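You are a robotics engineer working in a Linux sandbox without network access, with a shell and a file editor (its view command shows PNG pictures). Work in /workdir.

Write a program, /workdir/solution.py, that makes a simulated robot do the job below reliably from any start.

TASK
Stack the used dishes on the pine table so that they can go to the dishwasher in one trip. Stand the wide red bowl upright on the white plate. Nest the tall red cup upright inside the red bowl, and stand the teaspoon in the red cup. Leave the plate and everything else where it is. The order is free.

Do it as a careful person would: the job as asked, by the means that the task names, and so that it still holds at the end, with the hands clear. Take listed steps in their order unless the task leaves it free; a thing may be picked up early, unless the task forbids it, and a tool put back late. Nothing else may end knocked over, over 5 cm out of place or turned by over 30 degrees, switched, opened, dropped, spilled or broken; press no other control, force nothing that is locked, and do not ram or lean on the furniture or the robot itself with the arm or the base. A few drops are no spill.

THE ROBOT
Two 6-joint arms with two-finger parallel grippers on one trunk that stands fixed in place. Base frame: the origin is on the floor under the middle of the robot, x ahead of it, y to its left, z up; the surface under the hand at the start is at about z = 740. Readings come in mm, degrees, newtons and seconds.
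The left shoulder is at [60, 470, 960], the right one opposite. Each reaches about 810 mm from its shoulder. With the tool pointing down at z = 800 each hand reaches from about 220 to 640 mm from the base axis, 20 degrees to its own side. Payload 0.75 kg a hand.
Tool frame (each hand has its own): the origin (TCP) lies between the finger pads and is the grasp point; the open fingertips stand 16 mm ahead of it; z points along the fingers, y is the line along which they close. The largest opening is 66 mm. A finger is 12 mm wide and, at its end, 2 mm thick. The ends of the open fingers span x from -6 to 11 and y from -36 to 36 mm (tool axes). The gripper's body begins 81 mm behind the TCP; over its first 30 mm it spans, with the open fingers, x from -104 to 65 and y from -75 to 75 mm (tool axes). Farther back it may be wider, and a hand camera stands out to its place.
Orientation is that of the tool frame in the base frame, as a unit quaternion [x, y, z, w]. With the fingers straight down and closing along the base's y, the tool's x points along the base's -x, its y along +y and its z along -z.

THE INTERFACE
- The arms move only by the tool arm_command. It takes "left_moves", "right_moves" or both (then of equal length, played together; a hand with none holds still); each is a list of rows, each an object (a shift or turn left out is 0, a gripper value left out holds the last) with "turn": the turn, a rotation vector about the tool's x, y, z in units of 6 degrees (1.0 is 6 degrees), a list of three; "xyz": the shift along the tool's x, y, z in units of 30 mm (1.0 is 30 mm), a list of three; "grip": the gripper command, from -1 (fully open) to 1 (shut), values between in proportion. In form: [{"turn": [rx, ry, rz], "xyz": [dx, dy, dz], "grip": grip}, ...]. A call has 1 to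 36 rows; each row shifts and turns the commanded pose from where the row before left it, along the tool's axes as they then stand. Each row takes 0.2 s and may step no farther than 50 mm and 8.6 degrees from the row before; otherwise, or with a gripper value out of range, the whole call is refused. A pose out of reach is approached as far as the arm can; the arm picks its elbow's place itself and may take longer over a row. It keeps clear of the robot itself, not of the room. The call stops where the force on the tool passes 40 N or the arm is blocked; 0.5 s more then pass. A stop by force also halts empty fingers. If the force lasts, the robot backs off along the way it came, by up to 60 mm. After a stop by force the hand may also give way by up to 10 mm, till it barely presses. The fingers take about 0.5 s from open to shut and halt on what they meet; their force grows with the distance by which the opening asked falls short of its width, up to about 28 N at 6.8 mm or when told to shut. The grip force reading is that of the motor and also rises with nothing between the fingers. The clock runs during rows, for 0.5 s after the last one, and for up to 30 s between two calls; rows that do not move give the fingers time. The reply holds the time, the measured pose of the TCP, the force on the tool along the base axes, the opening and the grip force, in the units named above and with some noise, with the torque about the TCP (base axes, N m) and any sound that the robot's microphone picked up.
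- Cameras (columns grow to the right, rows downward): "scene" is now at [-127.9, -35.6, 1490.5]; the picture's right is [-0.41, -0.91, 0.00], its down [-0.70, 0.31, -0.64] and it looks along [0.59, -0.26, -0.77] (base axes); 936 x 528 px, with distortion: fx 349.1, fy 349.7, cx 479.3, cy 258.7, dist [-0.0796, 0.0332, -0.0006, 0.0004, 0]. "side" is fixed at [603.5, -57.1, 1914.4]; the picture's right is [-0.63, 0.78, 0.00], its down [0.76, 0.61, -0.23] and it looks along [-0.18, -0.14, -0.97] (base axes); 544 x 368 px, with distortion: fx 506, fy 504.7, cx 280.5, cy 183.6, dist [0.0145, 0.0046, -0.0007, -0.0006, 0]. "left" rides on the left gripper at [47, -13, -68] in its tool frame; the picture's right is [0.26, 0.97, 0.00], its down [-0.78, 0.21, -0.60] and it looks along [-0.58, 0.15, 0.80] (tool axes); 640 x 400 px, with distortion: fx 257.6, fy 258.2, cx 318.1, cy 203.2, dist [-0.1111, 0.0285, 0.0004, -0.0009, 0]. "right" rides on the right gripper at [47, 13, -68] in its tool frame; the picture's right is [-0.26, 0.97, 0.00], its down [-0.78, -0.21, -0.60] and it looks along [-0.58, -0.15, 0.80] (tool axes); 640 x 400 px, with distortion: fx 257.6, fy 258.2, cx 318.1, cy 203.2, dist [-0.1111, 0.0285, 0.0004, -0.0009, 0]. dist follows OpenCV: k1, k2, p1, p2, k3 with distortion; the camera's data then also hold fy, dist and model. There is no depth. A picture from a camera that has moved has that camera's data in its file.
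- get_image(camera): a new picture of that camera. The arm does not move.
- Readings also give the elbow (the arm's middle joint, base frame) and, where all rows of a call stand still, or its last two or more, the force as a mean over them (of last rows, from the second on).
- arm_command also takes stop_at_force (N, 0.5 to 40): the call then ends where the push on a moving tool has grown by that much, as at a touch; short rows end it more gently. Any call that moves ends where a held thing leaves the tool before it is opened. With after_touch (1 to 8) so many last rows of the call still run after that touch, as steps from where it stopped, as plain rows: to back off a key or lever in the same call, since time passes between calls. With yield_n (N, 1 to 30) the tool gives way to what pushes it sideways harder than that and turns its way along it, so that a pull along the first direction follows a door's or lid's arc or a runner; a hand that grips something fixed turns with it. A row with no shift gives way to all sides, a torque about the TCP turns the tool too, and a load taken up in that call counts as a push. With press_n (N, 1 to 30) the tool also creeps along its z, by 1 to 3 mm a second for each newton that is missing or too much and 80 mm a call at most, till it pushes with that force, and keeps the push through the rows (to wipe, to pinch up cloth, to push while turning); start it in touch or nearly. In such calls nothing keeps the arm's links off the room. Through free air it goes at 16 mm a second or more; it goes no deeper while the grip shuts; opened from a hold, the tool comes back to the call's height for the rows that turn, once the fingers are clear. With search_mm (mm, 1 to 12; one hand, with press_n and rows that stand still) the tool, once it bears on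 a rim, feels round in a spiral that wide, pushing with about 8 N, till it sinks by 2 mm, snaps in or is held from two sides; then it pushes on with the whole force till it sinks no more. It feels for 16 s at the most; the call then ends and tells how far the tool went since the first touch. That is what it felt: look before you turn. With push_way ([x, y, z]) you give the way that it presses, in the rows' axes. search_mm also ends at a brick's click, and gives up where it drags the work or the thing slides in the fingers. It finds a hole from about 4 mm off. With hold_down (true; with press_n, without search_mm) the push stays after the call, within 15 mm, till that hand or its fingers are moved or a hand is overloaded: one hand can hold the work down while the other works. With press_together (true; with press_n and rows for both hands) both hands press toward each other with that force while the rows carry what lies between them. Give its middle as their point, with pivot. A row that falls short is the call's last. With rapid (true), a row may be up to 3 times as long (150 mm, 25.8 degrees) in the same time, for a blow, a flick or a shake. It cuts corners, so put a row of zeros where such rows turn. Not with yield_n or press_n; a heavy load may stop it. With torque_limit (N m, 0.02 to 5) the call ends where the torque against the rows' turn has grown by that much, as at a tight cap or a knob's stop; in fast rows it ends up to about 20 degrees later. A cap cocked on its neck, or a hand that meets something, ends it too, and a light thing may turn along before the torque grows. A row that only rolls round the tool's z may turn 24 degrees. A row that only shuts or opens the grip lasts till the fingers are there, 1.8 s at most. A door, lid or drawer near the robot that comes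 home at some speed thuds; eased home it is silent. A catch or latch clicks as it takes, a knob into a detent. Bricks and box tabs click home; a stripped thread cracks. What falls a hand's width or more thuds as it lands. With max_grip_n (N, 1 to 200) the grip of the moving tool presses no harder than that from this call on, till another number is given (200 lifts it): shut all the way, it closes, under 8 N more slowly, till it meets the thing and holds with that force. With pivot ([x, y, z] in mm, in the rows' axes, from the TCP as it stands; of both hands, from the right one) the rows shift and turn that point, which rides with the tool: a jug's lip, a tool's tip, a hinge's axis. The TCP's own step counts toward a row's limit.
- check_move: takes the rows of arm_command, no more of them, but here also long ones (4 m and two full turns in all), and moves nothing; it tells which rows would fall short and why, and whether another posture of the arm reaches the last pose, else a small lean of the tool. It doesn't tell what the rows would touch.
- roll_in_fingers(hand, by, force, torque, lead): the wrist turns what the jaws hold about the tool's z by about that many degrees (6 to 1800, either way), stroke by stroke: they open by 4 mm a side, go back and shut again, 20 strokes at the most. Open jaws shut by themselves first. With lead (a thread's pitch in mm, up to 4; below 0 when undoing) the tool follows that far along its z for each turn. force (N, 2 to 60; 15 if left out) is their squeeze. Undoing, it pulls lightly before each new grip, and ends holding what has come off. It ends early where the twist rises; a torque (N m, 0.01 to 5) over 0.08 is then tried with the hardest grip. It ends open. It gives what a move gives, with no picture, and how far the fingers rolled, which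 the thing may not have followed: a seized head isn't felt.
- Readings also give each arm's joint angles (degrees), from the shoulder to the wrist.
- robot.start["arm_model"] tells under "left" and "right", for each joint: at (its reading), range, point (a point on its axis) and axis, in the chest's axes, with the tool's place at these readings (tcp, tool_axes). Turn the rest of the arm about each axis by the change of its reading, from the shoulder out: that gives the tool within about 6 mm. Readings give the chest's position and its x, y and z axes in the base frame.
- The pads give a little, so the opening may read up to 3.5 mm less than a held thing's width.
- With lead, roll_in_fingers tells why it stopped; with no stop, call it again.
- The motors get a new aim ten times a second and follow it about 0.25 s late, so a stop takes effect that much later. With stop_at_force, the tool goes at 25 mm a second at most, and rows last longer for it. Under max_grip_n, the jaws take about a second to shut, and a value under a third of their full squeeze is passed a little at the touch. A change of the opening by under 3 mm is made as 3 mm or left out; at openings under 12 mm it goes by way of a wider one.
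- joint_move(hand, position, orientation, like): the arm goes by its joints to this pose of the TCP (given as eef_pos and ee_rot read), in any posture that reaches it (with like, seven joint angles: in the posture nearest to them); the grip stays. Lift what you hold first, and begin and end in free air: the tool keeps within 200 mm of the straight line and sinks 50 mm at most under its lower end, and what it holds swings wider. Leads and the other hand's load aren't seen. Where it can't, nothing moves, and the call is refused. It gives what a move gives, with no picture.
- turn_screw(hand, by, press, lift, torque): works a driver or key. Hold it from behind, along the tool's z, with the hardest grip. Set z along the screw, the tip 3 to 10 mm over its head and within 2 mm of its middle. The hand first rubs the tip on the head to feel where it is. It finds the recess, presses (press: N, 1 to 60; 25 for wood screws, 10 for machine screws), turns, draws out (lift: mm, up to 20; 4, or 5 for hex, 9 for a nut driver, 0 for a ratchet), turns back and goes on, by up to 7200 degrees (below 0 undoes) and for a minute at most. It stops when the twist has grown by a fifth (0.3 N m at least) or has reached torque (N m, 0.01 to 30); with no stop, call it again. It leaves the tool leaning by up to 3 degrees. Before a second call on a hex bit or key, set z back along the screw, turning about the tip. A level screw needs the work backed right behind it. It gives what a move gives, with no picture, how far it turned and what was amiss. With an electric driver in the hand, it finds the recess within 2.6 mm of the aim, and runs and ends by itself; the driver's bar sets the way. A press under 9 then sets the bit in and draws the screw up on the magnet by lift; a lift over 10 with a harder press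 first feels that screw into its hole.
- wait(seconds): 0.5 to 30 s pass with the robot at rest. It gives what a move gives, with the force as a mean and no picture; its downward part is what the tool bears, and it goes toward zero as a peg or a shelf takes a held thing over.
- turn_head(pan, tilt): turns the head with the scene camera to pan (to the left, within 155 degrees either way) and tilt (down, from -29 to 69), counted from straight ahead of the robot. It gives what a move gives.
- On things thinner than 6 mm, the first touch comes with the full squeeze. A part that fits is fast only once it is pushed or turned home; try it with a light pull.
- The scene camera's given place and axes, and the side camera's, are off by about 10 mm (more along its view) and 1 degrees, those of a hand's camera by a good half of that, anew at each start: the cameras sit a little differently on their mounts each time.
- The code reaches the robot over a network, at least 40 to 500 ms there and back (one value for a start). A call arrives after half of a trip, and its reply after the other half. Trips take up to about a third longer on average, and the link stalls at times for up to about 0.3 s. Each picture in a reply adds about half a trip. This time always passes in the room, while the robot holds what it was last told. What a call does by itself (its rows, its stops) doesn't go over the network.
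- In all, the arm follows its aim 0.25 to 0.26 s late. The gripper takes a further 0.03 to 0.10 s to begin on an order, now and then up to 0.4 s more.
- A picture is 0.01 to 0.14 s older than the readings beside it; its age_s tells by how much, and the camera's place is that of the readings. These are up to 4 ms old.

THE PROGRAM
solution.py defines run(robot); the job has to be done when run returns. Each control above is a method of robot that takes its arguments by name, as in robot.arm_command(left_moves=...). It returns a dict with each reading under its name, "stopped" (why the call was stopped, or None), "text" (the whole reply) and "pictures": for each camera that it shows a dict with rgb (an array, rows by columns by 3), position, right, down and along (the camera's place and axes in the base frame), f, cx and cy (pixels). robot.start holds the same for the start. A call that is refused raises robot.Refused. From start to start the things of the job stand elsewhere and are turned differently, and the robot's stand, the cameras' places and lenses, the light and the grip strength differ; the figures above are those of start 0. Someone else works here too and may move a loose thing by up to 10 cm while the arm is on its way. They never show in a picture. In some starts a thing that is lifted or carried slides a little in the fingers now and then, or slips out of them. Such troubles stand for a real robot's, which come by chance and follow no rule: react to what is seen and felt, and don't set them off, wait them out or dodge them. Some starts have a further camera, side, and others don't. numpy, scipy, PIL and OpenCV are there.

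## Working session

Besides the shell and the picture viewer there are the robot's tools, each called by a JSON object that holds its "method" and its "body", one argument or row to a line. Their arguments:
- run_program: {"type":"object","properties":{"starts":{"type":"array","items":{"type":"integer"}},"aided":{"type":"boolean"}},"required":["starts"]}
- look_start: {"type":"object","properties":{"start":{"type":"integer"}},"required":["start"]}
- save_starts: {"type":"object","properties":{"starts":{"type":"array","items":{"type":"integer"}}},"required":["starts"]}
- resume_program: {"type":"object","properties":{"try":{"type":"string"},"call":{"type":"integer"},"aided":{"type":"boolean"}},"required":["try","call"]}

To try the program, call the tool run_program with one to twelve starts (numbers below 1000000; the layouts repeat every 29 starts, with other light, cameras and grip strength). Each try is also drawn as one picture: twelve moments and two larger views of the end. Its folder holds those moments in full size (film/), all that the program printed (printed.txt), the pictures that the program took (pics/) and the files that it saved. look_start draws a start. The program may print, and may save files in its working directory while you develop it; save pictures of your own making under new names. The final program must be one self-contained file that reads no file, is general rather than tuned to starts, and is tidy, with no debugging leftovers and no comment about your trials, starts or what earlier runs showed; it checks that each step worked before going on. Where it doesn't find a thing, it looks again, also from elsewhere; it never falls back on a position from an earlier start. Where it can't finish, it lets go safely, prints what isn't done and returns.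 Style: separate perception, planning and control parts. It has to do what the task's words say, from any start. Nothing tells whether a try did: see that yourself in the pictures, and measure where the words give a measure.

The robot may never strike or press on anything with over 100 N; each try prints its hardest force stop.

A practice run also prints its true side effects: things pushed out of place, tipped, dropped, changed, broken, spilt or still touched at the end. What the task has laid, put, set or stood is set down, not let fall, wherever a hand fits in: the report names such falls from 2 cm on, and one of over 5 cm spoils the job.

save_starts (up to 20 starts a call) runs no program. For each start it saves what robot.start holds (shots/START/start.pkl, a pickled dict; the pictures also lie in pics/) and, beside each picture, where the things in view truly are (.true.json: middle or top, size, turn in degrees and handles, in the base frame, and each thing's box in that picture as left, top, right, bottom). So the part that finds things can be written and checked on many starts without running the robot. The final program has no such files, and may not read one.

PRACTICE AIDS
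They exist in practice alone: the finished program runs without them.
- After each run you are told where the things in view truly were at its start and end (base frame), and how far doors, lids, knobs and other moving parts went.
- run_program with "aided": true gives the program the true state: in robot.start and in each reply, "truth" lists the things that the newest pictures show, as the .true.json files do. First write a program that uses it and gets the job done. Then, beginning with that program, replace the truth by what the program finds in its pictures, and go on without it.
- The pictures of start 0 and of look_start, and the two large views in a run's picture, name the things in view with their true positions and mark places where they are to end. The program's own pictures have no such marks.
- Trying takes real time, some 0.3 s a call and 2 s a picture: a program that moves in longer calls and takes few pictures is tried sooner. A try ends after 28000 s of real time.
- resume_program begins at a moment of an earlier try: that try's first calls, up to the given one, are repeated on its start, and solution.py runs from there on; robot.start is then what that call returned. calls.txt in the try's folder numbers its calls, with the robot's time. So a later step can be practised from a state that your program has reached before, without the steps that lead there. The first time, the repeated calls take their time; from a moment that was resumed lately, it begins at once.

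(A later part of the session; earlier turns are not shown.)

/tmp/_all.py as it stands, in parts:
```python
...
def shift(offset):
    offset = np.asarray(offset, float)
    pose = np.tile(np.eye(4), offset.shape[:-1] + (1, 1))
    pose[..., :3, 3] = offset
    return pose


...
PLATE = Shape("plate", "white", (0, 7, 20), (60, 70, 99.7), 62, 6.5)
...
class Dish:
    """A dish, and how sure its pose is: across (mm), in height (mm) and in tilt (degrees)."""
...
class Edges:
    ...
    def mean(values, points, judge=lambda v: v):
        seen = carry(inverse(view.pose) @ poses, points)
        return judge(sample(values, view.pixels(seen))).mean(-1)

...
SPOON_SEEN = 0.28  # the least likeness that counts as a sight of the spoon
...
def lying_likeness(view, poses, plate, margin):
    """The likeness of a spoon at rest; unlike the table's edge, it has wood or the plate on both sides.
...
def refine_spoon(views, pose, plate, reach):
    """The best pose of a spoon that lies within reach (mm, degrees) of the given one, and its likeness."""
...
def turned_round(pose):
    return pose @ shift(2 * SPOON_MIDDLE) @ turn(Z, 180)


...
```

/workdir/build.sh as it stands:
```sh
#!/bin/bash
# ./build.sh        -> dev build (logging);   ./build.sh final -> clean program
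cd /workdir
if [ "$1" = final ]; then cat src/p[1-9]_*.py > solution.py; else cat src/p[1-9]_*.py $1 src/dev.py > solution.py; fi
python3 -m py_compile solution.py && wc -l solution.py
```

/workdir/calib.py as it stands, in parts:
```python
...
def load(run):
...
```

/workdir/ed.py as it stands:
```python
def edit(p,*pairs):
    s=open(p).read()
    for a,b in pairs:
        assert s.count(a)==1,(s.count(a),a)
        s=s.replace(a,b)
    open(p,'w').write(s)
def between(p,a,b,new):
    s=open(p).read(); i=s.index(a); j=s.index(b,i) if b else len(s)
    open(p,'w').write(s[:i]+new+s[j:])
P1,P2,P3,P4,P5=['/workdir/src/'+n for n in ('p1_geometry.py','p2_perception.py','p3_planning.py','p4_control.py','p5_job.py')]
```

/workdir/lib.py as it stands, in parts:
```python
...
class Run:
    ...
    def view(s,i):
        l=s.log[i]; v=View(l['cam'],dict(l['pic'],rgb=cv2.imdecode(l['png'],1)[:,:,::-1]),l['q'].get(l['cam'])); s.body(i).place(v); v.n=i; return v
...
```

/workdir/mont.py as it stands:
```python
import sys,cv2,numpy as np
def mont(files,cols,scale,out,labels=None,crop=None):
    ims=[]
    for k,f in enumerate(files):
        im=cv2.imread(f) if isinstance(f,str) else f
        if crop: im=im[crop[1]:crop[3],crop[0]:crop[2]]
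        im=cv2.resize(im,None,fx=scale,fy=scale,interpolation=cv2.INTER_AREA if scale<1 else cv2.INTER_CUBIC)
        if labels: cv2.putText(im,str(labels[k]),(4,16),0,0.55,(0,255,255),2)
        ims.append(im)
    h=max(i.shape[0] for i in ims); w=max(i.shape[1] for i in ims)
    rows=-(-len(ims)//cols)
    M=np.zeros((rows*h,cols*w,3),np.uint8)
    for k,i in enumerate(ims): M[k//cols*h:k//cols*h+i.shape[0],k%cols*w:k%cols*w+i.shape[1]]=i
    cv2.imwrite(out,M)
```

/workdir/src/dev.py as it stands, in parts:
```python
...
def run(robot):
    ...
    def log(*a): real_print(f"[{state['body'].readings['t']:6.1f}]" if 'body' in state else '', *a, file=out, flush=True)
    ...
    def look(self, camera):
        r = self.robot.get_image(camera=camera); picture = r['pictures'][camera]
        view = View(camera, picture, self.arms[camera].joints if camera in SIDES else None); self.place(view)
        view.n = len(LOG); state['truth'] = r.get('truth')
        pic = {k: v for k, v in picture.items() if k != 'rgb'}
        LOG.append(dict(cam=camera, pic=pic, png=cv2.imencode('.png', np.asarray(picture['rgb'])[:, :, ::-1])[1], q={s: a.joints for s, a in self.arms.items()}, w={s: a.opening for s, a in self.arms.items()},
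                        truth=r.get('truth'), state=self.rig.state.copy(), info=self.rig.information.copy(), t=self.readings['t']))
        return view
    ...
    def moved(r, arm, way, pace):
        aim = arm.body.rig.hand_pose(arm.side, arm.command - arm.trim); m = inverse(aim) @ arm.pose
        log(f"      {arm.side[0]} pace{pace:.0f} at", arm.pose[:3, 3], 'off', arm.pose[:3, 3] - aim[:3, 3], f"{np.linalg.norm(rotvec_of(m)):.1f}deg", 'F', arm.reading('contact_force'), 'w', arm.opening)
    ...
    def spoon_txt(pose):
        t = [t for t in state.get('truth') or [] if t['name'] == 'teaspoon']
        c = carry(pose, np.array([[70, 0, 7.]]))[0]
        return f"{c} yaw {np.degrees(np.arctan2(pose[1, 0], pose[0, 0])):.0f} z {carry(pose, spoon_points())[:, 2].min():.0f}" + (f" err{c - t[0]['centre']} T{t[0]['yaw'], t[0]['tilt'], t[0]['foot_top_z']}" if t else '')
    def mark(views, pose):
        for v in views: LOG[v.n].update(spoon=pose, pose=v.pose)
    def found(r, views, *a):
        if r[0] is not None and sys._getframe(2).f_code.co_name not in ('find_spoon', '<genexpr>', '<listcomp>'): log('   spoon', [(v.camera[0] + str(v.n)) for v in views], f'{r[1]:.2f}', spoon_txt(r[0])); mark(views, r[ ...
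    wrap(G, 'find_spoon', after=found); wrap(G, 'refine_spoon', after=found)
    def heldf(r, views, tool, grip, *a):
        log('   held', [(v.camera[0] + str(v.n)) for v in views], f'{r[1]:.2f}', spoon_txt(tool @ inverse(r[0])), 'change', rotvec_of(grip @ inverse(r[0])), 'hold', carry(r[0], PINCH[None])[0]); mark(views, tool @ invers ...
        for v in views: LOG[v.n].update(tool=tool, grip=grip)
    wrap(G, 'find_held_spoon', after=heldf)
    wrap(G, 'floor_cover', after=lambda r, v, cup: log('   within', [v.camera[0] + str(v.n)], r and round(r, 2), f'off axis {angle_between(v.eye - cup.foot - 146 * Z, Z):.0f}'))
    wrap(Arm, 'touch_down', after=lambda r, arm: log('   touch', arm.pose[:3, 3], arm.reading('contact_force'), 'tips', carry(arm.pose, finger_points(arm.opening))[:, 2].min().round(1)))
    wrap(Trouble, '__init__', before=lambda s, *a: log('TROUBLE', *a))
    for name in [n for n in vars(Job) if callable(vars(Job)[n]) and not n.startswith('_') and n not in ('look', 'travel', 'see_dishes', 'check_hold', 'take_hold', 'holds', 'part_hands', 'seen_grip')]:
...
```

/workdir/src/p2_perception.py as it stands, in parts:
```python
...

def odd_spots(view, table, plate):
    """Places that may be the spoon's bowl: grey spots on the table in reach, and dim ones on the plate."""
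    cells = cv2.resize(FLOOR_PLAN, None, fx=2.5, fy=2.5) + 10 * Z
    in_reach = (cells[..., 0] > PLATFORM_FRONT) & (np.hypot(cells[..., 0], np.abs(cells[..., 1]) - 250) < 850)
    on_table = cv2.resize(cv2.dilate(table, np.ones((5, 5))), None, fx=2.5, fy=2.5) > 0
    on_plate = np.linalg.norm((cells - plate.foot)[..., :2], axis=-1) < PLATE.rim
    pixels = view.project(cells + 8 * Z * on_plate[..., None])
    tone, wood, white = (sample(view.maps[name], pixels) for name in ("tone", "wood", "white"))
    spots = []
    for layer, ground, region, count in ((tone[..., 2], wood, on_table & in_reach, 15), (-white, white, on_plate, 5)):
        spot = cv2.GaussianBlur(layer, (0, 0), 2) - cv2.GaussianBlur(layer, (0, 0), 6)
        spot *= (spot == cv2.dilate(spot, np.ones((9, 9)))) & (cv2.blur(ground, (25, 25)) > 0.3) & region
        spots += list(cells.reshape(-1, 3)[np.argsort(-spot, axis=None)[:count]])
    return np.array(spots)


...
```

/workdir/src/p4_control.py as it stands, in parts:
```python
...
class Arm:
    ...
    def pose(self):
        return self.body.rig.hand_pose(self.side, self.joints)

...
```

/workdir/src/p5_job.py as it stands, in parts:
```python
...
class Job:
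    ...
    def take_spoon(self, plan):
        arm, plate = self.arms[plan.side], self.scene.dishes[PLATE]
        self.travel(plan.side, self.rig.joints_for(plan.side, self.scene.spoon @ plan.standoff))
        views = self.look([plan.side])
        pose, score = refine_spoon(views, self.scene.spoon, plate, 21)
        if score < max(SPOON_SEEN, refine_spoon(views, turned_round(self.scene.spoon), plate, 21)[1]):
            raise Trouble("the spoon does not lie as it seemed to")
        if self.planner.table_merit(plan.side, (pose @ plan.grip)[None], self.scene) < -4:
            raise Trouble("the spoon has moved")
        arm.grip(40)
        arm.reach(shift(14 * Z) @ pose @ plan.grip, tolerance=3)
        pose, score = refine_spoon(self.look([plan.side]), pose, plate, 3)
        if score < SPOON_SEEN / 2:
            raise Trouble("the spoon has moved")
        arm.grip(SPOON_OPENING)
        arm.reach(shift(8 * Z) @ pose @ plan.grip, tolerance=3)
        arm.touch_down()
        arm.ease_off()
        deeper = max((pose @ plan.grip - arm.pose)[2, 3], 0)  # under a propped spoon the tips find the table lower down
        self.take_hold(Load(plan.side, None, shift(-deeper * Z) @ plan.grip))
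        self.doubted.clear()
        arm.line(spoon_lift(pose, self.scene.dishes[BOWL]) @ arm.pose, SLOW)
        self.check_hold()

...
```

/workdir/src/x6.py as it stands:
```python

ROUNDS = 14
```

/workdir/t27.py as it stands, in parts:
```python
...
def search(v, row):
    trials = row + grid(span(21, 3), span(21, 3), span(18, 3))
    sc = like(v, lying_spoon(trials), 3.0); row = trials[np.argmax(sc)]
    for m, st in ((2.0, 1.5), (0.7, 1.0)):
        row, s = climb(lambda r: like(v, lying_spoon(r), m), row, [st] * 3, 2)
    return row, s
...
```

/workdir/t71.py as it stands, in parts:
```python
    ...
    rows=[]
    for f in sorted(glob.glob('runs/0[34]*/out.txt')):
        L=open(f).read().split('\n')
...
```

```bash
cd /workdir && cp solution.py final_046.py; for s in 1017 1024; do echo == $s; ls runs/048_start$s/film | tr '\n' ' '; echo; grep -E "get_image" runs/048_start$s/calls.txt | awk '{printf "%s@%s ", $1, $2}'; echo; ls runs/048_start$s/pics/*.png | xargs -n1 basename | tr '\n' ' ' | sed 's/.png//g'; echo; done
```

```text
== 1017
00_0s.png 01_20s.png 02_46s.png 03_63s.png 04_79s.png 05_99s.png 06_117s.png 07_162s.png 08_198s.png 09_235s.png 10_308s.png 11_318s.png 
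4@8.1 5@8.7 7@13.2 9@16.1 11@19.9 13@24.5 15@27.1 17@30.6 18@31.0 19@31.4 22@39.3 23@39.6 29@46.3 30@46.7 35@51.8 36@52.2 37@52.5 39@56.9 40@57.2 41@57.6 47@63.8 48@64.1 49@64.5 51@67.4 52@67.8 53@68.2 63@84.9 64@85.3 65@85.7 68@93.2 69@93.6 74@99.4 75@99.8 80@104.6 81@105.0 82@105.3 84@109.9 85@110.3 86@110.7 91@116.7 92@117.1 93@117.4 96@120.0 97@120.4 98@120.7 108@137.4 109@137.8 110@138.1 112@152.2 117@157.4 127@177.4 128@177.8 129@178.1 157@222.9 158@223.3 159@223.7 161@231.8 165@235.9 175@255.4 176@255.8 177@256.2 188@269.0 189@269.4 190@269.8 194@281.4 195@281.8 196@282.1 212@308.3 213@308.7 214@309.1 216@314.1 217@314.6 
000_left 000_right 000_scene 000_side 005_scene 006_left 008_left 011_left 014_right 016_right 019_right 021_scene 022_left 023_right 027_scene 028_right 035_scene 036_right 042_scene 043_left 044_right 046_scene 047_left 048_right 055_scene 056_left 057_right 059_scene 060_left 061_right 074_scene 075_left 076_right 080_scene 081_right 087_scene 088_right 093_scene 094_left 095_right 097_scene 098_left 099_right 105_scene 106_left 107_right 110_scene 111_left 112_right 124_scene 125_left 126_right 129_left 134_left 146_scene 147_left 148_right 180_scene 181_left 182_right 184_left 189_left 200_scene 201_left 202_right 213_scene 214_left 215_right 219_scene 220_left 221_right 238_scene 239_left 240_right 242_scene 243_right 
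== 1024
00_0s.png 01_18s.png 02_41s.png 03_57s.png 04_78s.png 05_96s.png 06_115s.png 07_159s.png 08_187s.png 09_223s.png 10_274s.png 11_282s.png 
4@7.3 5@7.7 7@12.5 9@14.6 11@17.9 13@22.0 15@24.1 17@28.1 18@28.2 19@28.3 22@35.0 23@35.2 29@41.2 30@41.3 35@45.5 36@45.6 37@45.8 39@50.1 40@50.2 41@50.4 46@54.6 47@54.7 48@54.9 50@57.3 51@57.5 52@57.7 61@69.8 62@69.9 63@70.0 66@77.7 67@77.8 72@82.8 73@82.9 77@86.3 78@86.5 79@86.6 81@90.9 82@91.1 83@91.2 91@98.8 92@99.0 93@99.1 97@102.0 98@102.1 99@102.2 109@118.6 110@118.7 111@118.9 113@126.5 118@130.7 125@139.3 126@139.5 127@139.6 132@159.1 133@159.3 134@159.4 162@200.6 163@200.7 164@200.9 166@208.7 170@212.1 180@226.9 181@227.0 182@227.1 194@238.9 195@239.1 196@239.2 200@249.2 201@249.3 202@249.5 219@274.1 220@274.3 221@274.4 223@278.8 224@279.0 
000_left 000_right 000_scene 000_side 005_scene 006_left 009_left 011_left 014_right 016_right 019_right 021_scene 022_left 023_right 027_scene 028_right 035_scene 036_right 041_scene 042_left 043_right 045_scene 046_left 047_right 052_scene 053_left 054_right 056_scene 057_left 058_right 069_scene 070_left 071_right 075_scene 076_right 082_scene 083_right 087_scene 088_left 089_right 091_scene 092_left 093_right 102_scene 103_left 104_right 108_scene 109_left 110_right 122_scene 123_left 124_right 127_left 132_left 140_scene 141_left 142_right 149_scene 150_left 151_right 183_scene 184_left 185_right 187_left 192_left 203_scene 204_left 205_right 218_scene 219_left 220_right 224_scene 225_left 226_right 244_scene 245_left 246_right 248_scene 249_right 
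```

```bash
cd /workdir && python3 - <<'EOF'
import cv2
from mont import mont
def im(s,n):
    i=cv2.imread(f'runs/048_start{s}/pics/{n}.png')
    return i[40:440,150:790] if 'scene' in n else i
names=[(1017,'146_scene'),(1017,'147_left'),(1017,'148_right'),(1024,'149_scene'),(1024,'150_left'),(1024,'151_right')]
mont([im(*n) for n in names],3,1,'v/a.png',[f'{a} {b}' for a,b in names])
EOF
```

```text
(no output)
```

View /workdir/v/a.png

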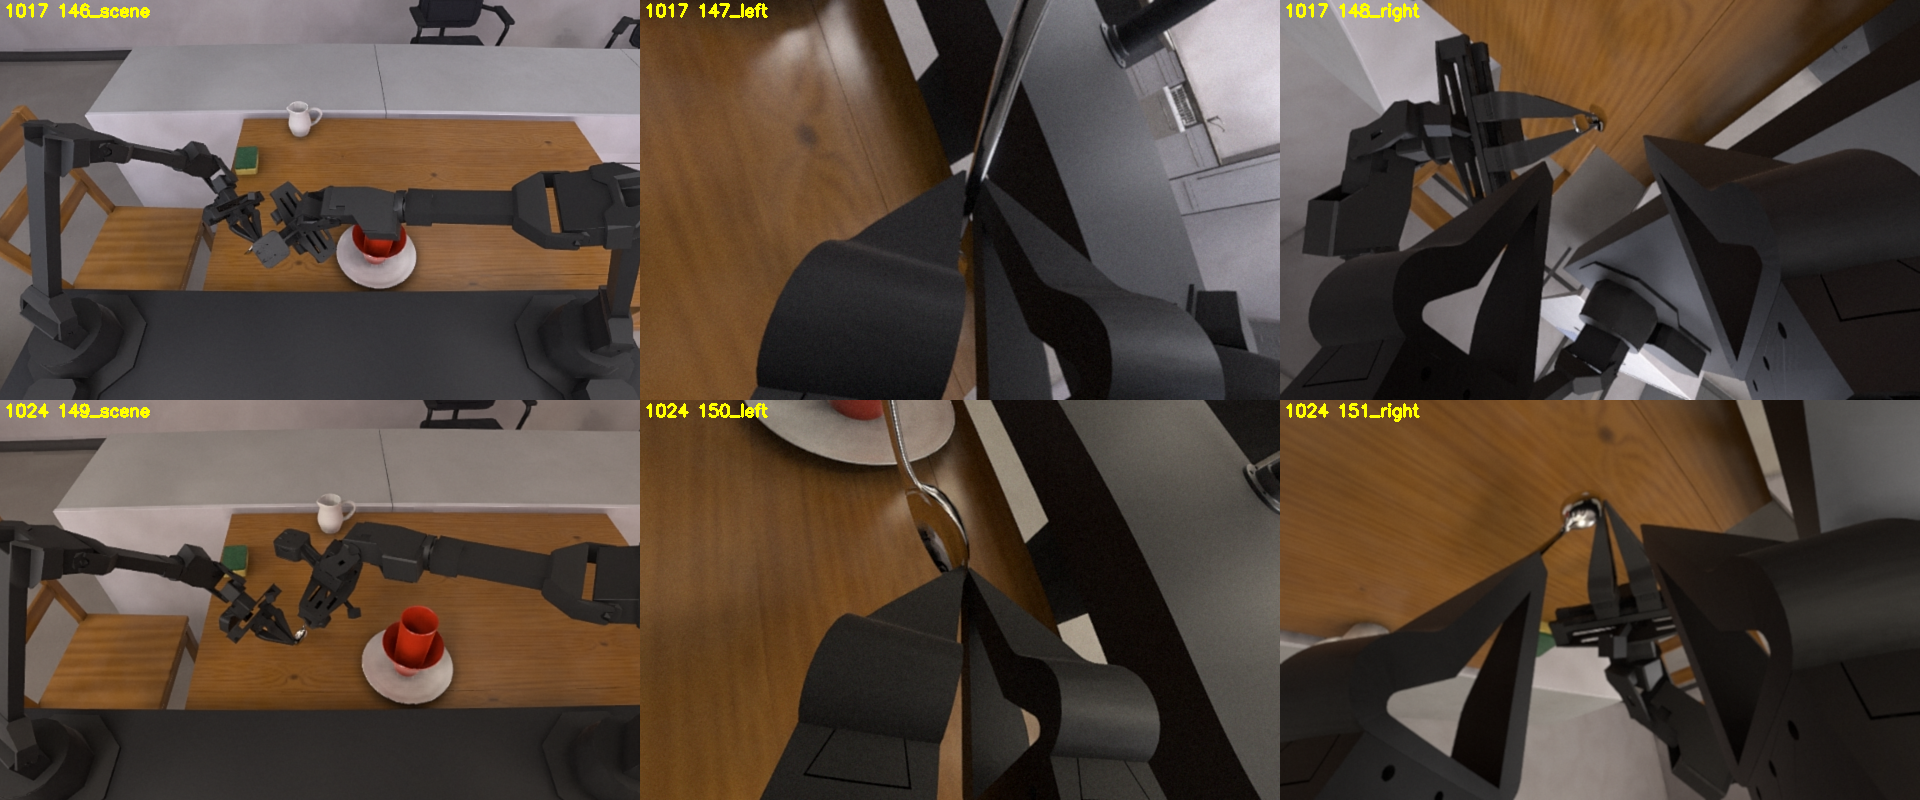

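```bash
cd /workdir && python3 - <<'EOF'
import cv2
from mont import mont
def im(s,n):
    i=cv2.imread(f'runs/048_start{s}/pics/{n}.png')
    return i[40:440,150:790] if 'scene' in n else i
names=[(1024,'122_scene'),(1024,'127_left'),(1024,'132_left'),(1024,'140_scene'),(1024,'141_left'),(1024,'183_scene')]
mont([im(*n) for n in names],3,1,'v/a.png',[f'{a} {b}' for a,b in names])
EOF
sed -n 111,165p runs/048_start1024/calls.txt | tr '\n' ';'
```

```text
111 118.9 s get_image;112 126.5 s arm_command;113 126.5 s get_image;114 127.7 s arm_command;115 129.1 s arm_command;116 129.8 s arm_command;117 130.6 s arm_command;118 130.7 s get_image;119 131.8 s arm_command;120 133.3 s arm_command;121 135.5 s arm_command;122 136.5 s arm_command;123 137.5 s arm_command;124 139.2 s arm_command;125 139.3 s get_image;126 139.5 s get_image;127 139.6 s get_image;128 149.2 s arm_command;129 154.4 s arm_command;130 155.4 s arm_command;131 159.0 s arm_command;132 159.1 s get_image;133 159.3 s get_image;134 159.4 s get_image;135 161.2 s arm_command;136 162.2 s arm_command;137 163.2 s arm_command;138 164.2 s arm_command;139 165.1 s arm_command;140 166.1 s arm_command;141 167.1 s arm_command;142 167.9 s arm_command;143 169.3 s arm_command;144 170.3 s arm_command;145 171.3 s arm_command;146 172.1 s arm_command;147 173.2 s arm_command;148 177.1 s arm_command;149 181.7 s arm_command;150 183.1 s arm_command;151 183.8 s arm_command;152 186.0 s arm_command;153 187.0 s arm_command;154 188.2 s arm_command;155 189.1 s arm_command;156 189.9 s arm_command;157 191.3 s arm_command;158 197.3 s arm_command;159 198.1 s joint_move;160 199.1 s arm_command;161 200.5 s arm_command;162 200.6 s get_image;163 200.7 s get_image;164 200.9 s get_image;165 208.6 s arm_command;
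```

View /workdir/v/a.png

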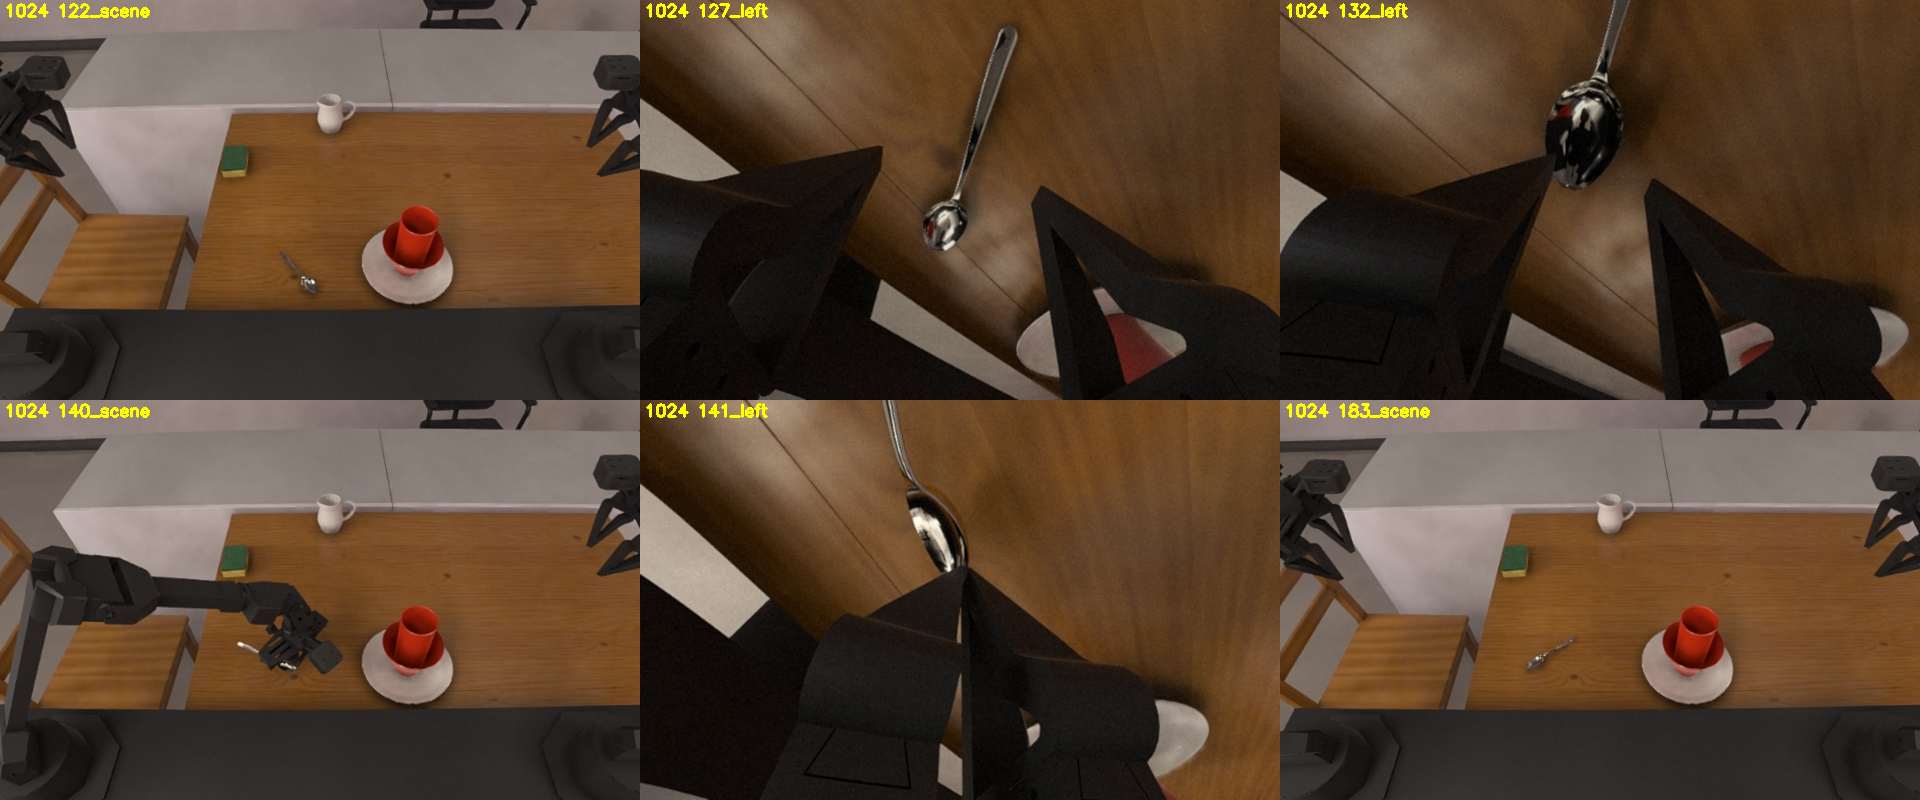

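```bash
cd /workdir && cat > t72.py <<'EOF'
from lib import *
import re
cases=[]
for d in sorted(glob.glob('runs/0[34]*/out.txt')):
    if int(d[5:8])<32 or not os.path.exists(d.replace('out.txt','log.pkl')): continue
    L=open(d).read().split('\n')
    for i,l in enumerate(L):
        if l.endswith('] take_spoon'):
            seq=[];j=i+1
            while j<len(L) and 'touch' not in L[j] and 'TROUBLE' not in L[j]:
                m=re.search(r"   spoon \['[lr](\d+)'\] ([\d.]+) .*?(err\[(.*?)\])?( T.*)?$",L[j])
                if m: seq.append((int(m.group(1)),float(m.group(2)),m.group(4)))
                j+=1
            if len(seq)==3: cases.append((d.split('/')[1],seq,L[j][9:50]))
print(len(cases))
r=np.array([(s[0][1],s[2][1]) for _,s,_ in cases])
for k in np.argsort(r[:,1]/r[:,0])[:14]: print(cases[k])
print(np.percentile(r,[0,5,25,50,95],axis=0).T.round(2).tolist())
pickle.dump(cases,open('/tmp/cases72.pkl','wb'))
EOF
python3 t72.py
```

```text
106
('032_start119', [(48, 0.66, '-3.7  3.8  0. '), (48, 0.35, '-26.4   7.5   0. '), (49, 0.0, '20.3 89.8  0. ')], 'TROUBLE the spoon has moved')
('034_start119', [(48, 0.64, '-3.2  1.3  0. '), (48, 0.32, '-6.2  2.8  0. '), (49, 0.0, '-48.2 -38.7   0. ')], 'TROUBLE the spoon has moved')
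('035_start133', [(48, 0.72, '-0.1  7.4  0. '), (48, 0.31, '-1.3  4.4  0. '), (49, 0.01, '-30.6  70.4   0. ')], 'TROUBLE the spoon has moved')
('032_start114', [(48, 0.66, '-3.4 -0.5  0. '), (48, 0.29, '0.1 3.7 0. '), (49, 0.54, '-3.6 -0.5  0. ')], '   touch [344.4  49.7 758.2] [-7.4, 11.3,')
('038_start165', [(48, 0.74, '-0.5 -0.3  0. '), (48, 0.33, '-1.8  2.2  0. '), (49, 0.61, '-0.5 -0.1  0. ')], '   touch [297.  277.  757.5] [-0.9, 1.7, ')
('040_start31', [(96, 0.52, ' 3.3 -8.8  0. '), (96, 0.29, ' 2.3 -9.8  0. '), (97, 0.43, ' 1.3 -8.8  0. ')], '   touch [235.2  82.2 762.7] [-2.2, 5.3, ')
('035_start133', [(53, 0.48, '2.2 6.1 0. '), (53, 0.33, '12.  24.3  0. '), (54, 0.41, '-1.   4.6  0. ')], '   touch [339.5  -4.  760.1] [-1.4, 3.4, ')
('032_start125', [(53, 0.55, '-3.8  0.3  0. '), (53, 0.42, '15.2 25.8  0. '), (54, 0.47, '-3.8 -0.2  0. ')], '   touch [321.3 100.7 757.6] [-6.8, 9.3, ')
('044_start176', [(48, 0.5, '5.  0.4 0. '), (48, 0.29, '5.3 2.2 0. '), (49, 0.43, '5.3 2.9 0. ')], '   touch [282.   72.7 759.2] [-1.2, 1.7, ')
('038_start141', [(51, 0.69, '1.5 2.2 0. '), (51, 0.39, '1.5 7.  0. '), (52, 0.6, '1.5 3.7 0. ')], '   touch [322.2  72.9 757.7] [-4.1, 5.3, ')
('042_start39', [(59, 0.57, '-1.8 -7.2 -1. '), (59, 0.29, '-1.5 -9.7 -1. '), (60, 0.5, ' -1.8 -10.   -1. ')], '   touch [523.8 -38.5 759.1] [0.4, 1.0, 9')
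('035_start127', [(56, 0.75, '-1.6 -0.8  0. '), (56, 0.34, '3.7 2.  0. '), (57, 0.66, '-1.6 -0.8  0. ')], '   touch [478.7 155.5 758.4] [-6.8, 5.6, ')
('038_start146', [(64, 0.7, '0.3 4.5 0. '), (64, 0.44, '-24.2 -14.8   0. '), (65, 0.62, '-0.2  3.5  0. ')], '   touch [295.6 297.5 757.6] [0.0, 1.1, 1')
('034_start119', [(53, 0.64, '-1.5  2.8  0. '), (53, 0.37, '-30.2   6.3   0. '), (54, 0.57, '-1.2  2.3  0. ')], '   touch [362.6 271.2 758.6] [-5.3, 3.1, ')
[[0.35, 0.42, 0.57, 0.64, 0.74], [0.0, 0.38, 0.52, 0.61, 0.74]]
```

```bash
cd /workdir && cat > t73.py <<'EOF'
from lib import *
cases=pickle.load(open('/tmp/cases72.pkl','rb'))
rng=np.random.default_rng(0); out=[]
for name,seq,end in cases[::2]:
    if 'TROUBLE' in end: continue
    r=Run(name); i=seq[2][0]; v=r.view(i); pose=r.log[i]['spoon']
    pl=[T for l in r.log[:i] for n,T in l.get('dishes',[]) if n=='plate'][-1]; plate=Dish(PLATE,pl)
    row=[]
    for d in (-100,-80,-60,-45,-30,-20,20,30,45,60,80,100):
        p=pose@shift([d,rng.normal()*2,0])
        row.append(refine_spoon([v],p,plate,3)[1]/seq[0][1])
    out.append(row)
out=np.array(out)
np.set_printoptions(precision=2)
print(np.percentile(out,[5,50,75,95,100],axis=0)); print((out>.7).mean(0)); print((out>.23).mean(0))
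EOF
time python3 t73.py
```

```text
[[0.17 0.17 0.16 0.25 0.37 0.61 0.53 0.4  0.29 0.21 0.1  0.  ]
 [0.3  0.33 0.29 0.35 0.59 0.75 0.66 0.54 0.39 0.3  0.22 0.11]
 [0.37 0.39 0.35 0.44 0.67 0.79 0.7  0.57 0.45 0.37 0.24 0.18]
 [0.5  0.51 0.46 0.69 0.79 0.84 0.8  0.66 0.51 0.49 0.39 0.26]
 [0.73 0.59 0.94 0.88 0.91 0.99 1.24 0.87 0.61 0.56 0.5  0.31]]
[0.02 0.   0.02 0.06 0.18 0.67 0.25 0.04 0.   0.   0.   0.  ]
[0.67 0.69 0.75 0.96 0.98 1.   1.   1.   0.98 0.92 0.37 0.14]
real	0m9.961s
user	0m7.627s
sys	0m1.000s
```

```bash
cd /workdir && cat > t74.py <<'EOF'
from lib import *
cases=pickle.load(open('/tmp/cases72.pkl','rb'))
rng=np.random.default_rng(0)
def rival(v,pose,plate):
    poses=pose@shift(np.outer([x for x in range(-100,101,4) if abs(x)>15],X))
    best=poses[np.argmax(lying_likeness(v,poses,plate,2.0))]
    return refine_spoon([v],best,plate,3)[1]
res={0:[],2:[]}
t0=time.time()
for name,seq,end in cases:
    if 'TROUBLE' in end: continue
    r=Run(name)
    for k,reach in ((0,21),(2,3)):
        i=seq[k][0]; v=r.view(i); pose=r.log[seq[2][0]]['spoon']
        pl=[T for l in r.log[:i] for n,T in l.get('dishes',[]) if n=='plate'][-1]; plate=Dish(PLATE,pl)
        row=[]
        for d in (0,-100,-80,-60,-45,-30,-20,20,30,45,60,80,100):
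            if d and len(res[k])%3: row.append((np.nan,)*3); continue
            p=pose@shift([d,rng.normal()*2*(d!=0),0])
            f,s=refine_spoon([v],p,plate,reach)
            off=np.linalg.norm(f[:3,3]-pose[:3,3])
            row.append((s,rival(v,f,plate),off))
        res[k].append(row+[(seq[0][1],0,0)])
np.set_printoptions(precision=2)
for k in res:
    a=np.array(res[k]); first=a[:,-1,0]; a=a[:,:-1]
    print('look',k,'unmoved rival/own',np.percentile(a[:,0,1]/a[:,0,0],[5,50,90,97,100]))
    m=a[::3]; f=first[::3,None]
    wrong=m[...,2]>12
    print(' wrong',wrong.mean(0))
    old=m[...,0]>(.28 if k==0 else .14)
    print(' wrong & passed old',(wrong&old).mean(0))
    new=old&(m[...,0]>m[...,1])
    print(' wrong & passed rival',(wrong&new).mean(0))
    print(' wrong & passed rival, .28',(wrong&new&(m[...,0]>.28)).mean(0))
    if k: print(' wrong & passed rival+ratio',(wrong&new&(m[...,0]>.7*f)).mean(0))
pickle.dump(res,open('/tmp/res74.pkl','wb'))
EOF
time python3 t74.py
```

```text
look 0 unmoved rival/own [0.68 0.8  0.91 0.96 0.99]
 wrong [0.   1.   1.   1.   1.   0.26 0.03 0.06 0.14 0.83 1.   1.   1.  ]
 wrong & passed old [0.   0.03 0.06 0.26 0.66 0.26 0.03 0.06 0.11 0.83 0.34 0.09 0.03]
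 wrong & passed rival [0.   0.   0.03 0.11 0.06 0.03 0.03 0.03 0.   0.03 0.06 0.06 0.  ]
 wrong & passed rival, .28 [0.   0.   0.03 0.11 0.06 0.03 0.03 0.03 0.   0.03 0.06 0.06 0.  ]
look 2 unmoved rival/own [0.67 0.81 0.94 0.99 1.08]
 wrong [0.   1.   1.   1.   1.   1.   0.66 0.63 1.   1.   1.   1.   1.  ]
 wrong & passed old [0.   0.6  0.66 0.71 1.   1.   0.66 0.63 1.   1.   0.94 0.43 0.11]
 wrong & passed rival [0.   0.03 0.11 0.11 0.   0.   0.03 0.03 0.03 0.   0.   0.   0.06]
 wrong & passed rival, .28 [0.   0.   0.   0.03 0.   0.   0.03 0.03 0.03 0.   0.   0.   0.  ]
 wrong & passed rival+ratio [0.   0.   0.   0.03 0.   0.   0.03 0.03 0.03 0.   0.   0.   0.  ]
real	0m50.690s
user	0m49.159s
sys	0m1.030s
```

```bash
cd /workdir && cat > e2.py <<'EOF'
from ed import *
edit(P2,('''def odd_spots(view, table, plate):''','''def confirm_spoon(views, pose, plate, reach):
    """As refine_spoon, but with no likeness if the spoon rather lies the other way round or farther along."""
    found, score = refine_spoon(views, pose, plate, reach)
    slid = found @ shift(np.outer(np.r_[-100:-15:4, 16:101:4], X))
    slid = slid[np.argmax(sum(lying_likeness(view, slid, plate, 2.0) for view in views))]
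    rivals = refine_spoon(views, turned_round(pose), plate, reach)[1], 0.9 * refine_spoon(views, slid, plate, 3)[1]
    return found, score if score > max(rivals) else 0.0


def odd_spots(view, table, plate):'''))
edit(P5,('''        views = self.look([plan.side])
        pose, score = refine_spoon(views, self.scene.spoon, plate, 21)
        if score < max(SPOON_SEEN, refine_spoon(views, turned_round(self.scene.spoon), plate, 21)[1]):
''','''        pose, score = confirm_spoon(self.look([plan.side]), self.scene.spoon, plate, 21)
        if score < SPOON_SEEN:
'''),('''        pose, score = refine_spoon(self.look([plan.side]), pose, plate, 3)
        if score < SPOON_SEEN / 2:
''','''        pose, closer_score = confirm_spoon(self.look([plan.side]), pose, plate, 3)
        if closer_score < 0.6 * score:
'''))
EOF
python3 e2.py && cat > t75.py <<'EOF'
from lib import *
import re
cases=pickle.load(open('/tmp/cases72.pkl','rb'))
rng=np.random.default_rng(0); bad=0; moved=[]
for n,(name,seq,end) in enumerate(cases):
    if 'TROUBLE' in end: continue
    r=Run(name); pose=r.log[seq[2][0]]['spoon']
    pl=[T for l in r.log[:seq[0][0]] for k,T in l.get('dishes',[]) if k=='plate'][-1]; plate=Dish(PLATE,pl)
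    v0,v1=r.view(seq[0][0]),r.view(seq[2][0])
    p,s=confirm_spoon([v0],pose@shift([rng.normal()*4,rng.normal()*4,0]),plate,21)
    q,c=confirm_spoon([v1],p,plate,3)
    if s<SPOON_SEEN or c<.6*s: print('rejected',name,seq,s,c); bad+=1
    if n%3==0: moved.append([confirm_spoon([v1],pose@shift([d,rng.normal()*2,0]),plate,3)[1]>=.6*s for d in (-100,-80,-60,-45,-30,-20,20,30,45,60,80,100)])
print(bad,len(cases)); np.set_printoptions(precision=2); print(np.mean(moved,0))
EOF
python3 t75.py; sed -i "s/not in ('find_spoon', /not in ('find_spoon', 'confirm_spoon', /; s/wrap(G, 'refine_spoon', after=found)/wrap(G, 'confirm_spoon', after=found)/" src/dev.py; ./build.sh src/x6.py
```

```text
rejected 037_start2 [(82, 0.53, '  7.  -14.    0.8'), (82, 0.51, '  7.  -11.5   0.9'), (83, 0.57, '  6.8 -14.5   0.8')] 0.0 0.0
1 106
[0.   0.   0.03 0.   0.   0.08 0.06 0.   0.   0.   0.   0.  ]
2311 solution.py
```

{"method": "run_program", "body": {
  "starts": [1017,1024],
  "aided": true
}}

```text
start 1017: the program ran to its end; ended at 242 s after 168 calls; force stops 0; side effects: none; picture: runs/049_start1017/film.png
truly, at the start (base frame, mm): red bowl middle [587.0, -100.0, 785.0], turned -85.0 degrees; side plate middle [320.0, -115.0, 750.0], turned -180.0 degrees; red cup middle [499.0, -239.0, 813.0], turned 36.0 degrees; teaspoon middle [277.0, 72.0, 747.0], turned 88.0 degrees
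truly, at the end (base frame, mm): red bowl middle [322.0, -115.0, 791.0], turned -134.0 degrees; side plate middle [320.0, -115.0, 750.0], turned 180.0 degrees; red cup middle [320.0, -118.0, 839.0], turned 45.0 degrees; teaspoon middle [318.0, -133.0, 838.0], turned 45.0 degrees
Done: the bowl is on the plate, the cup in the bowl and the spoon in the cup.

start 1024: the program ran to its end; ended at 215 s after 170 calls; force stops 0; side effects: none; picture: runs/049_start1024/film.png
truly, at the start (base frame, mm): red bowl middle [572.0, -128.0, 785.0], turned 157.0 degrees; side plate middle [323.0, -171.0, 750.0], turned -37.0 degrees; red cup middle [341.0, -381.0, 813.0], turned -107.0 degrees; teaspoon middle [310.0, 73.0, 747.0], turned -143.0 degrees
truly, at the end (base frame, mm): red bowl middle [322.0, -172.0, 791.0], turned -145.0 degrees; side plate middle [323.0, -171.0, 750.0], turned -37.0 degrees; red cup middle [321.0, -171.0, 840.0], turned -106.0 degrees; teaspoon middle [317.0, -185.0, 839.0], turned 61.0 degrees
Done: the bowl is on the plate, the cup in the bowl and the spoon in the cup.
```

```bash
cd /workdir && for s in 1017; do echo == $s; awk '/take_spoon/{on=1} on&&/pace|grip|held|spoon|touch/{print} /stand_spoon/{on=0}' runs/049_start$s/out.txt | cut -c1-190; done; sed -n 109,160p runs/048_start1017/calls.txt | tr '\n' ';'; echo; cat runs/048_start1017/pics/148_right.json | tr -d ' \n' | cut -c1-700
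```

```text
== 1017
[ 135.8] take_spoon
[ 150.8]       l pace36 at [287.7  66.5 814.7] off [-0.4  0.5 11.8] 1.0deg F [-6.6, 10.9, 4.3] w 66.0
[ 150.8]    spoon ['l48'] 0.50 [285.7  71.8 747. ] yaw 87 z 742 err[ 8.7 -0.2  0. ] T(88.0, 0, [740.0, 754.0])
[ 152.4]    left grip 40 -> 40.0 0.0 [288.4  66.  813.4] F [-4.3, 8.4, 3.0]
[ 153.9]       l pace10 at [290.7  63.1 785.7] off [ 3.8 -6.6 13.8] 1.8deg F [1.0, -2.4, 6.0] w 40.0
[ 155.1]       l pace10 at [287.4  68.4 774.3] off [ 0.6 -1.3  2.4] 0.7deg F [-0.1, -0.8, 4.6] w 40.0
[ 155.1]    spoon ['l49'] 0.44 [285.7  71.3 747. ] yaw 87 z 742 err[ 8.7 -0.7  0. ] T(88.0, 0, [740.0, 754.0])
[ 156.6]    left grip 26.0 -> 26.0 0.1 [287.   68.5 773.5] F [1.0, -2.5, 4.4]
[ 157.5]       l pace10 at [286.8  68.7 769. ] off [-0.  -0.6  3. ] 0.6deg F [1.2, -3.2, 4.7] w 26.0
[ 158.5]       l pace10 at [285.7  70.5 764.1] off [-1.2  1.2 -1.8] 0.3deg F [-6.0, 9.3, 3.7] w 26.0
[ 160.8]    touch [286.4  71.  760.4] [-4.9, 7.4, 10.9] tips 742.5
[ 161.9]       l pace4 at [286.4  71.  760.4] off [-0.4  1.7 -3.8] 0.3deg F [-0.2, 1.3, 3.9] w 25.6
[ 163.1]    left grip 0 -> 4.8 29.3 [286.   71.6 759.6] F [-3.1, 6.9, 1.9]
[ 164.8]       l pace10 at [281.9  77.9 785.4] off [ -4.1   6.3 -19.2] 2.1deg F [1.7, -5.4, -8.0] w 4.8
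[ 164.8] carry_spoon
[ 170.2]       l pace20 at [337.6  88.6 864.5] off [ 2.5 -2.9 12.9] 1.8deg F [2.4, -1.5, 5.4] w 4.8
[ 171.3]    right grip 40.0 -> 40.0 0.0 [ 322.5 -437.1 1087.5] F [1.3, -0.2, -0.9]
[ 175.6]       r pace36 at [267.   20.  941.1] off [ 2.7 -1.8  4.5] 0.7deg F [0.7, 4.7, 5.6] w 40.0
[ 175.6]    held ['s50', 'l51', 'r52'] 0.54 [332.4  82.9 852.7] yaw 56 z 803 err[ 9.4 -0.1 -2.3] T(55.0, 52, [795.0, 916.0]) change [-0.1 -3.  -2.5] hold [64.  -1.5 16.3]
[ 175.6]    held ['s50', 'l51', 'r52'] 0.44 [333.6  85.2 855.6] yaw 57 z 811 err[10.6  2.2  0.6] T(55.0, 52, [795.0, 916.0]) change [ 0.1 -4.5  2.5] hold [65.4  1.5  0.6]
[ 179.5]       r pace10 at [259.4  21.3 929.9] off [ 0.8 -2.6 -1.4] 0.6deg F [-0.8, -15.6, 0.3] w 40.0
[ 180.7]       r pace10 at [267.   25.8 920. ] off [-1.3 -4.  -2.5] 0.9deg F [-2.8, -15.0, 2.0] w 40.0
[ 181.8]       r pace10 at [277.8  34.3 913.6] off [-0.2 -1.3 -0.1] 0.3deg F [-3.8, -13.7, 1.1] w 40.0
[ 182.9]       r pace10 at [283.8  40.9 907. ] off [-1.4  0.8  0.1] 0.3deg F [-3.4, -12.4, 3.5] w 40.0
[ 184.2]       r pace10 at [295.1  46.2 896.9] off [ 0.1  0.2 -1.2] 0.4deg F [-3.9, -15.7, 2.3] w 40.0
[ 185.4]       r pace10 at [306.3  53.5 887.4] off [-0.7  0.2  0.4] 0.2deg F [-4.0, -15.2, 3.0] w 40.0
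[ 186.5]    right grip 0 -> 1.6 28.6 [308.5  55.  890.4] F [-2.1, -10.2, 3.6]
[ 187.6]    left grip 40.0 -> 40.0 0.0 [336.8  89.9 861.2] F [-4.2, 4.0, 3.1]
[ 188.8]       l pace10 at [341.   98.7 862.8] off [-0.3  0.8 -6. ] 0.7deg F [1.9, -3.1, -7.7] w 40.0
[ 190.1]       l pace20 at [361.4 139.  901.2] off [-2.3  0.6 -5.8] 0.9deg F [-2.1, -0.8, -8.1] w 40.0
[ 190.1]    held ['s53', 'l54', 'r55'] 0.61 [331.5  81.6 852.2] yaw 59 z 802 err[ 9.5 -2.4  0.2] T(58.0, 50, [794.0, 910.0]) change [-0.1  0.5  1.5] hold [22.   1.   5.8]
[ 190.1]    held ['s53', 'l54', 'r55'] 0.59 [328.9  79.4 853. ] yaw 59 z 807 err[ 6.9 -4.6  1. ] T(58.0, 50, [794.0, 910.0]) change [ 0.1 -0.  -1. ] hold [25.6  0.5 -1.2]
[ 197.9]       l pace36 at [ 249.7  143.6 1084. ] off [1.2 1.9 3.1] 0.3deg F [9.1, -8.5, 5.4] w 40.0
[ 198.9] stand_spoon
109 137.8 s get_image;110 138.1 s get_image;111 152.0 s arm_command;112 152.2 s get_image;113 153.6 s arm_command;114 155.1 s arm_command;115 156.2 s arm_command;116 157.2 s arm_command;117 157.4 s get_image;118 158.7 s arm_command;119 159.6 s arm_command;120 161.9 s arm_command;121 163.1 s arm_command;122 164.2 s arm_command;123 165.9 s arm_command;124 171.6 s arm_command;125 172.8 s arm_command;126 177.2 s arm_command;127 177.4 s get_image;128 177.8 s get_image;129 178.1 s get_image;130 181.0 s arm_command;131 182.2 s arm_command;132 183.4 s arm_command;133 184.6 s arm_command;134 185.8 s arm_command;135 186.9 s arm_command;136 188.1 s arm_command;137 189.6 s arm_command;138 190.7 s arm_command;139 191.9 s arm_command;140 193.2 s arm_command;141 197.6 s arm_command;142 202.9 s arm_command;143 204.4 s arm_command;144 205.5 s arm_command;145 206.5 s arm_command;146 208.8 s arm_command;147 209.9 s arm_command;148 211.1 s arm_command;149 212.0 s arm_command;150 212.9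 s arm_command;151 214.0 s arm_command;152 215.5 s arm_command;153 219.5 s arm_command;154 220.4 s joint_move;155 221.6 s arm_command;156 222.7 s arm_command;157 222.9 s get_image;158 223.3 s get_image;159 223.7 s get_image;160 231.6 s arm_command;
{"position":[263.2,13.8,989.3],"right":[-0.7609,-0.3961,-0.514],"down":[-0.6438,0.3619,0.6742],"along":[-0.0811,0.8439,-0.5303],"f":257.6,"cx":318.1,"cy":203.2,"fy":258.2,"dist":[-0.1111,0.0285,0.0004,-0.0009,0],"model":"radial","age_s":0.101}
```

```bash
cd /workdir && ls runs/049_start1017/pics/*.png | xargs -n1 basename | tr '\n' ' ' | sed 's/.png//g' | cut -c500-900; python3 - <<'EOF'
import cv2,glob
from mont import mont
a=sorted(glob.glob('runs/049_start1017/pics/*_left.png')); b=sorted(glob.glob('runs/049_start1017/pics/*_right.png'))
a=[f for f in a if 140<int(f.split('/')[-1][:3])<152][0]; b=[f for f in b if 140<int(f.split('/')[-1][:3])<152][0]
L=lambda f: cv2.resize(cv2.imread(f)[0:240,230:470],None,fx=2.5,fy=2.5,interpolation=cv2.INTER_CUBIC)
R=lambda f: cv2.resize(cv2.imread(f)[70:190,240:360],None,fx=5,fy=5,interpolation=cv2.INTER_CUBIC)
mont([L('runs/048_start1017/pics/147_left.png'),R('runs/048_start1017/pics/148_right.png'),L(a),R(b)],2,1,'v/a.png',['048 left','048 right','049 left','049 right'])
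EOF
```

```text
ight 128_left 132_left 145_scene 146_left 147_right 159_scene 160_left 161_right 166_scene 167_left 168_right 186_scene 187_left 188_right 190_scene 191_right 
```

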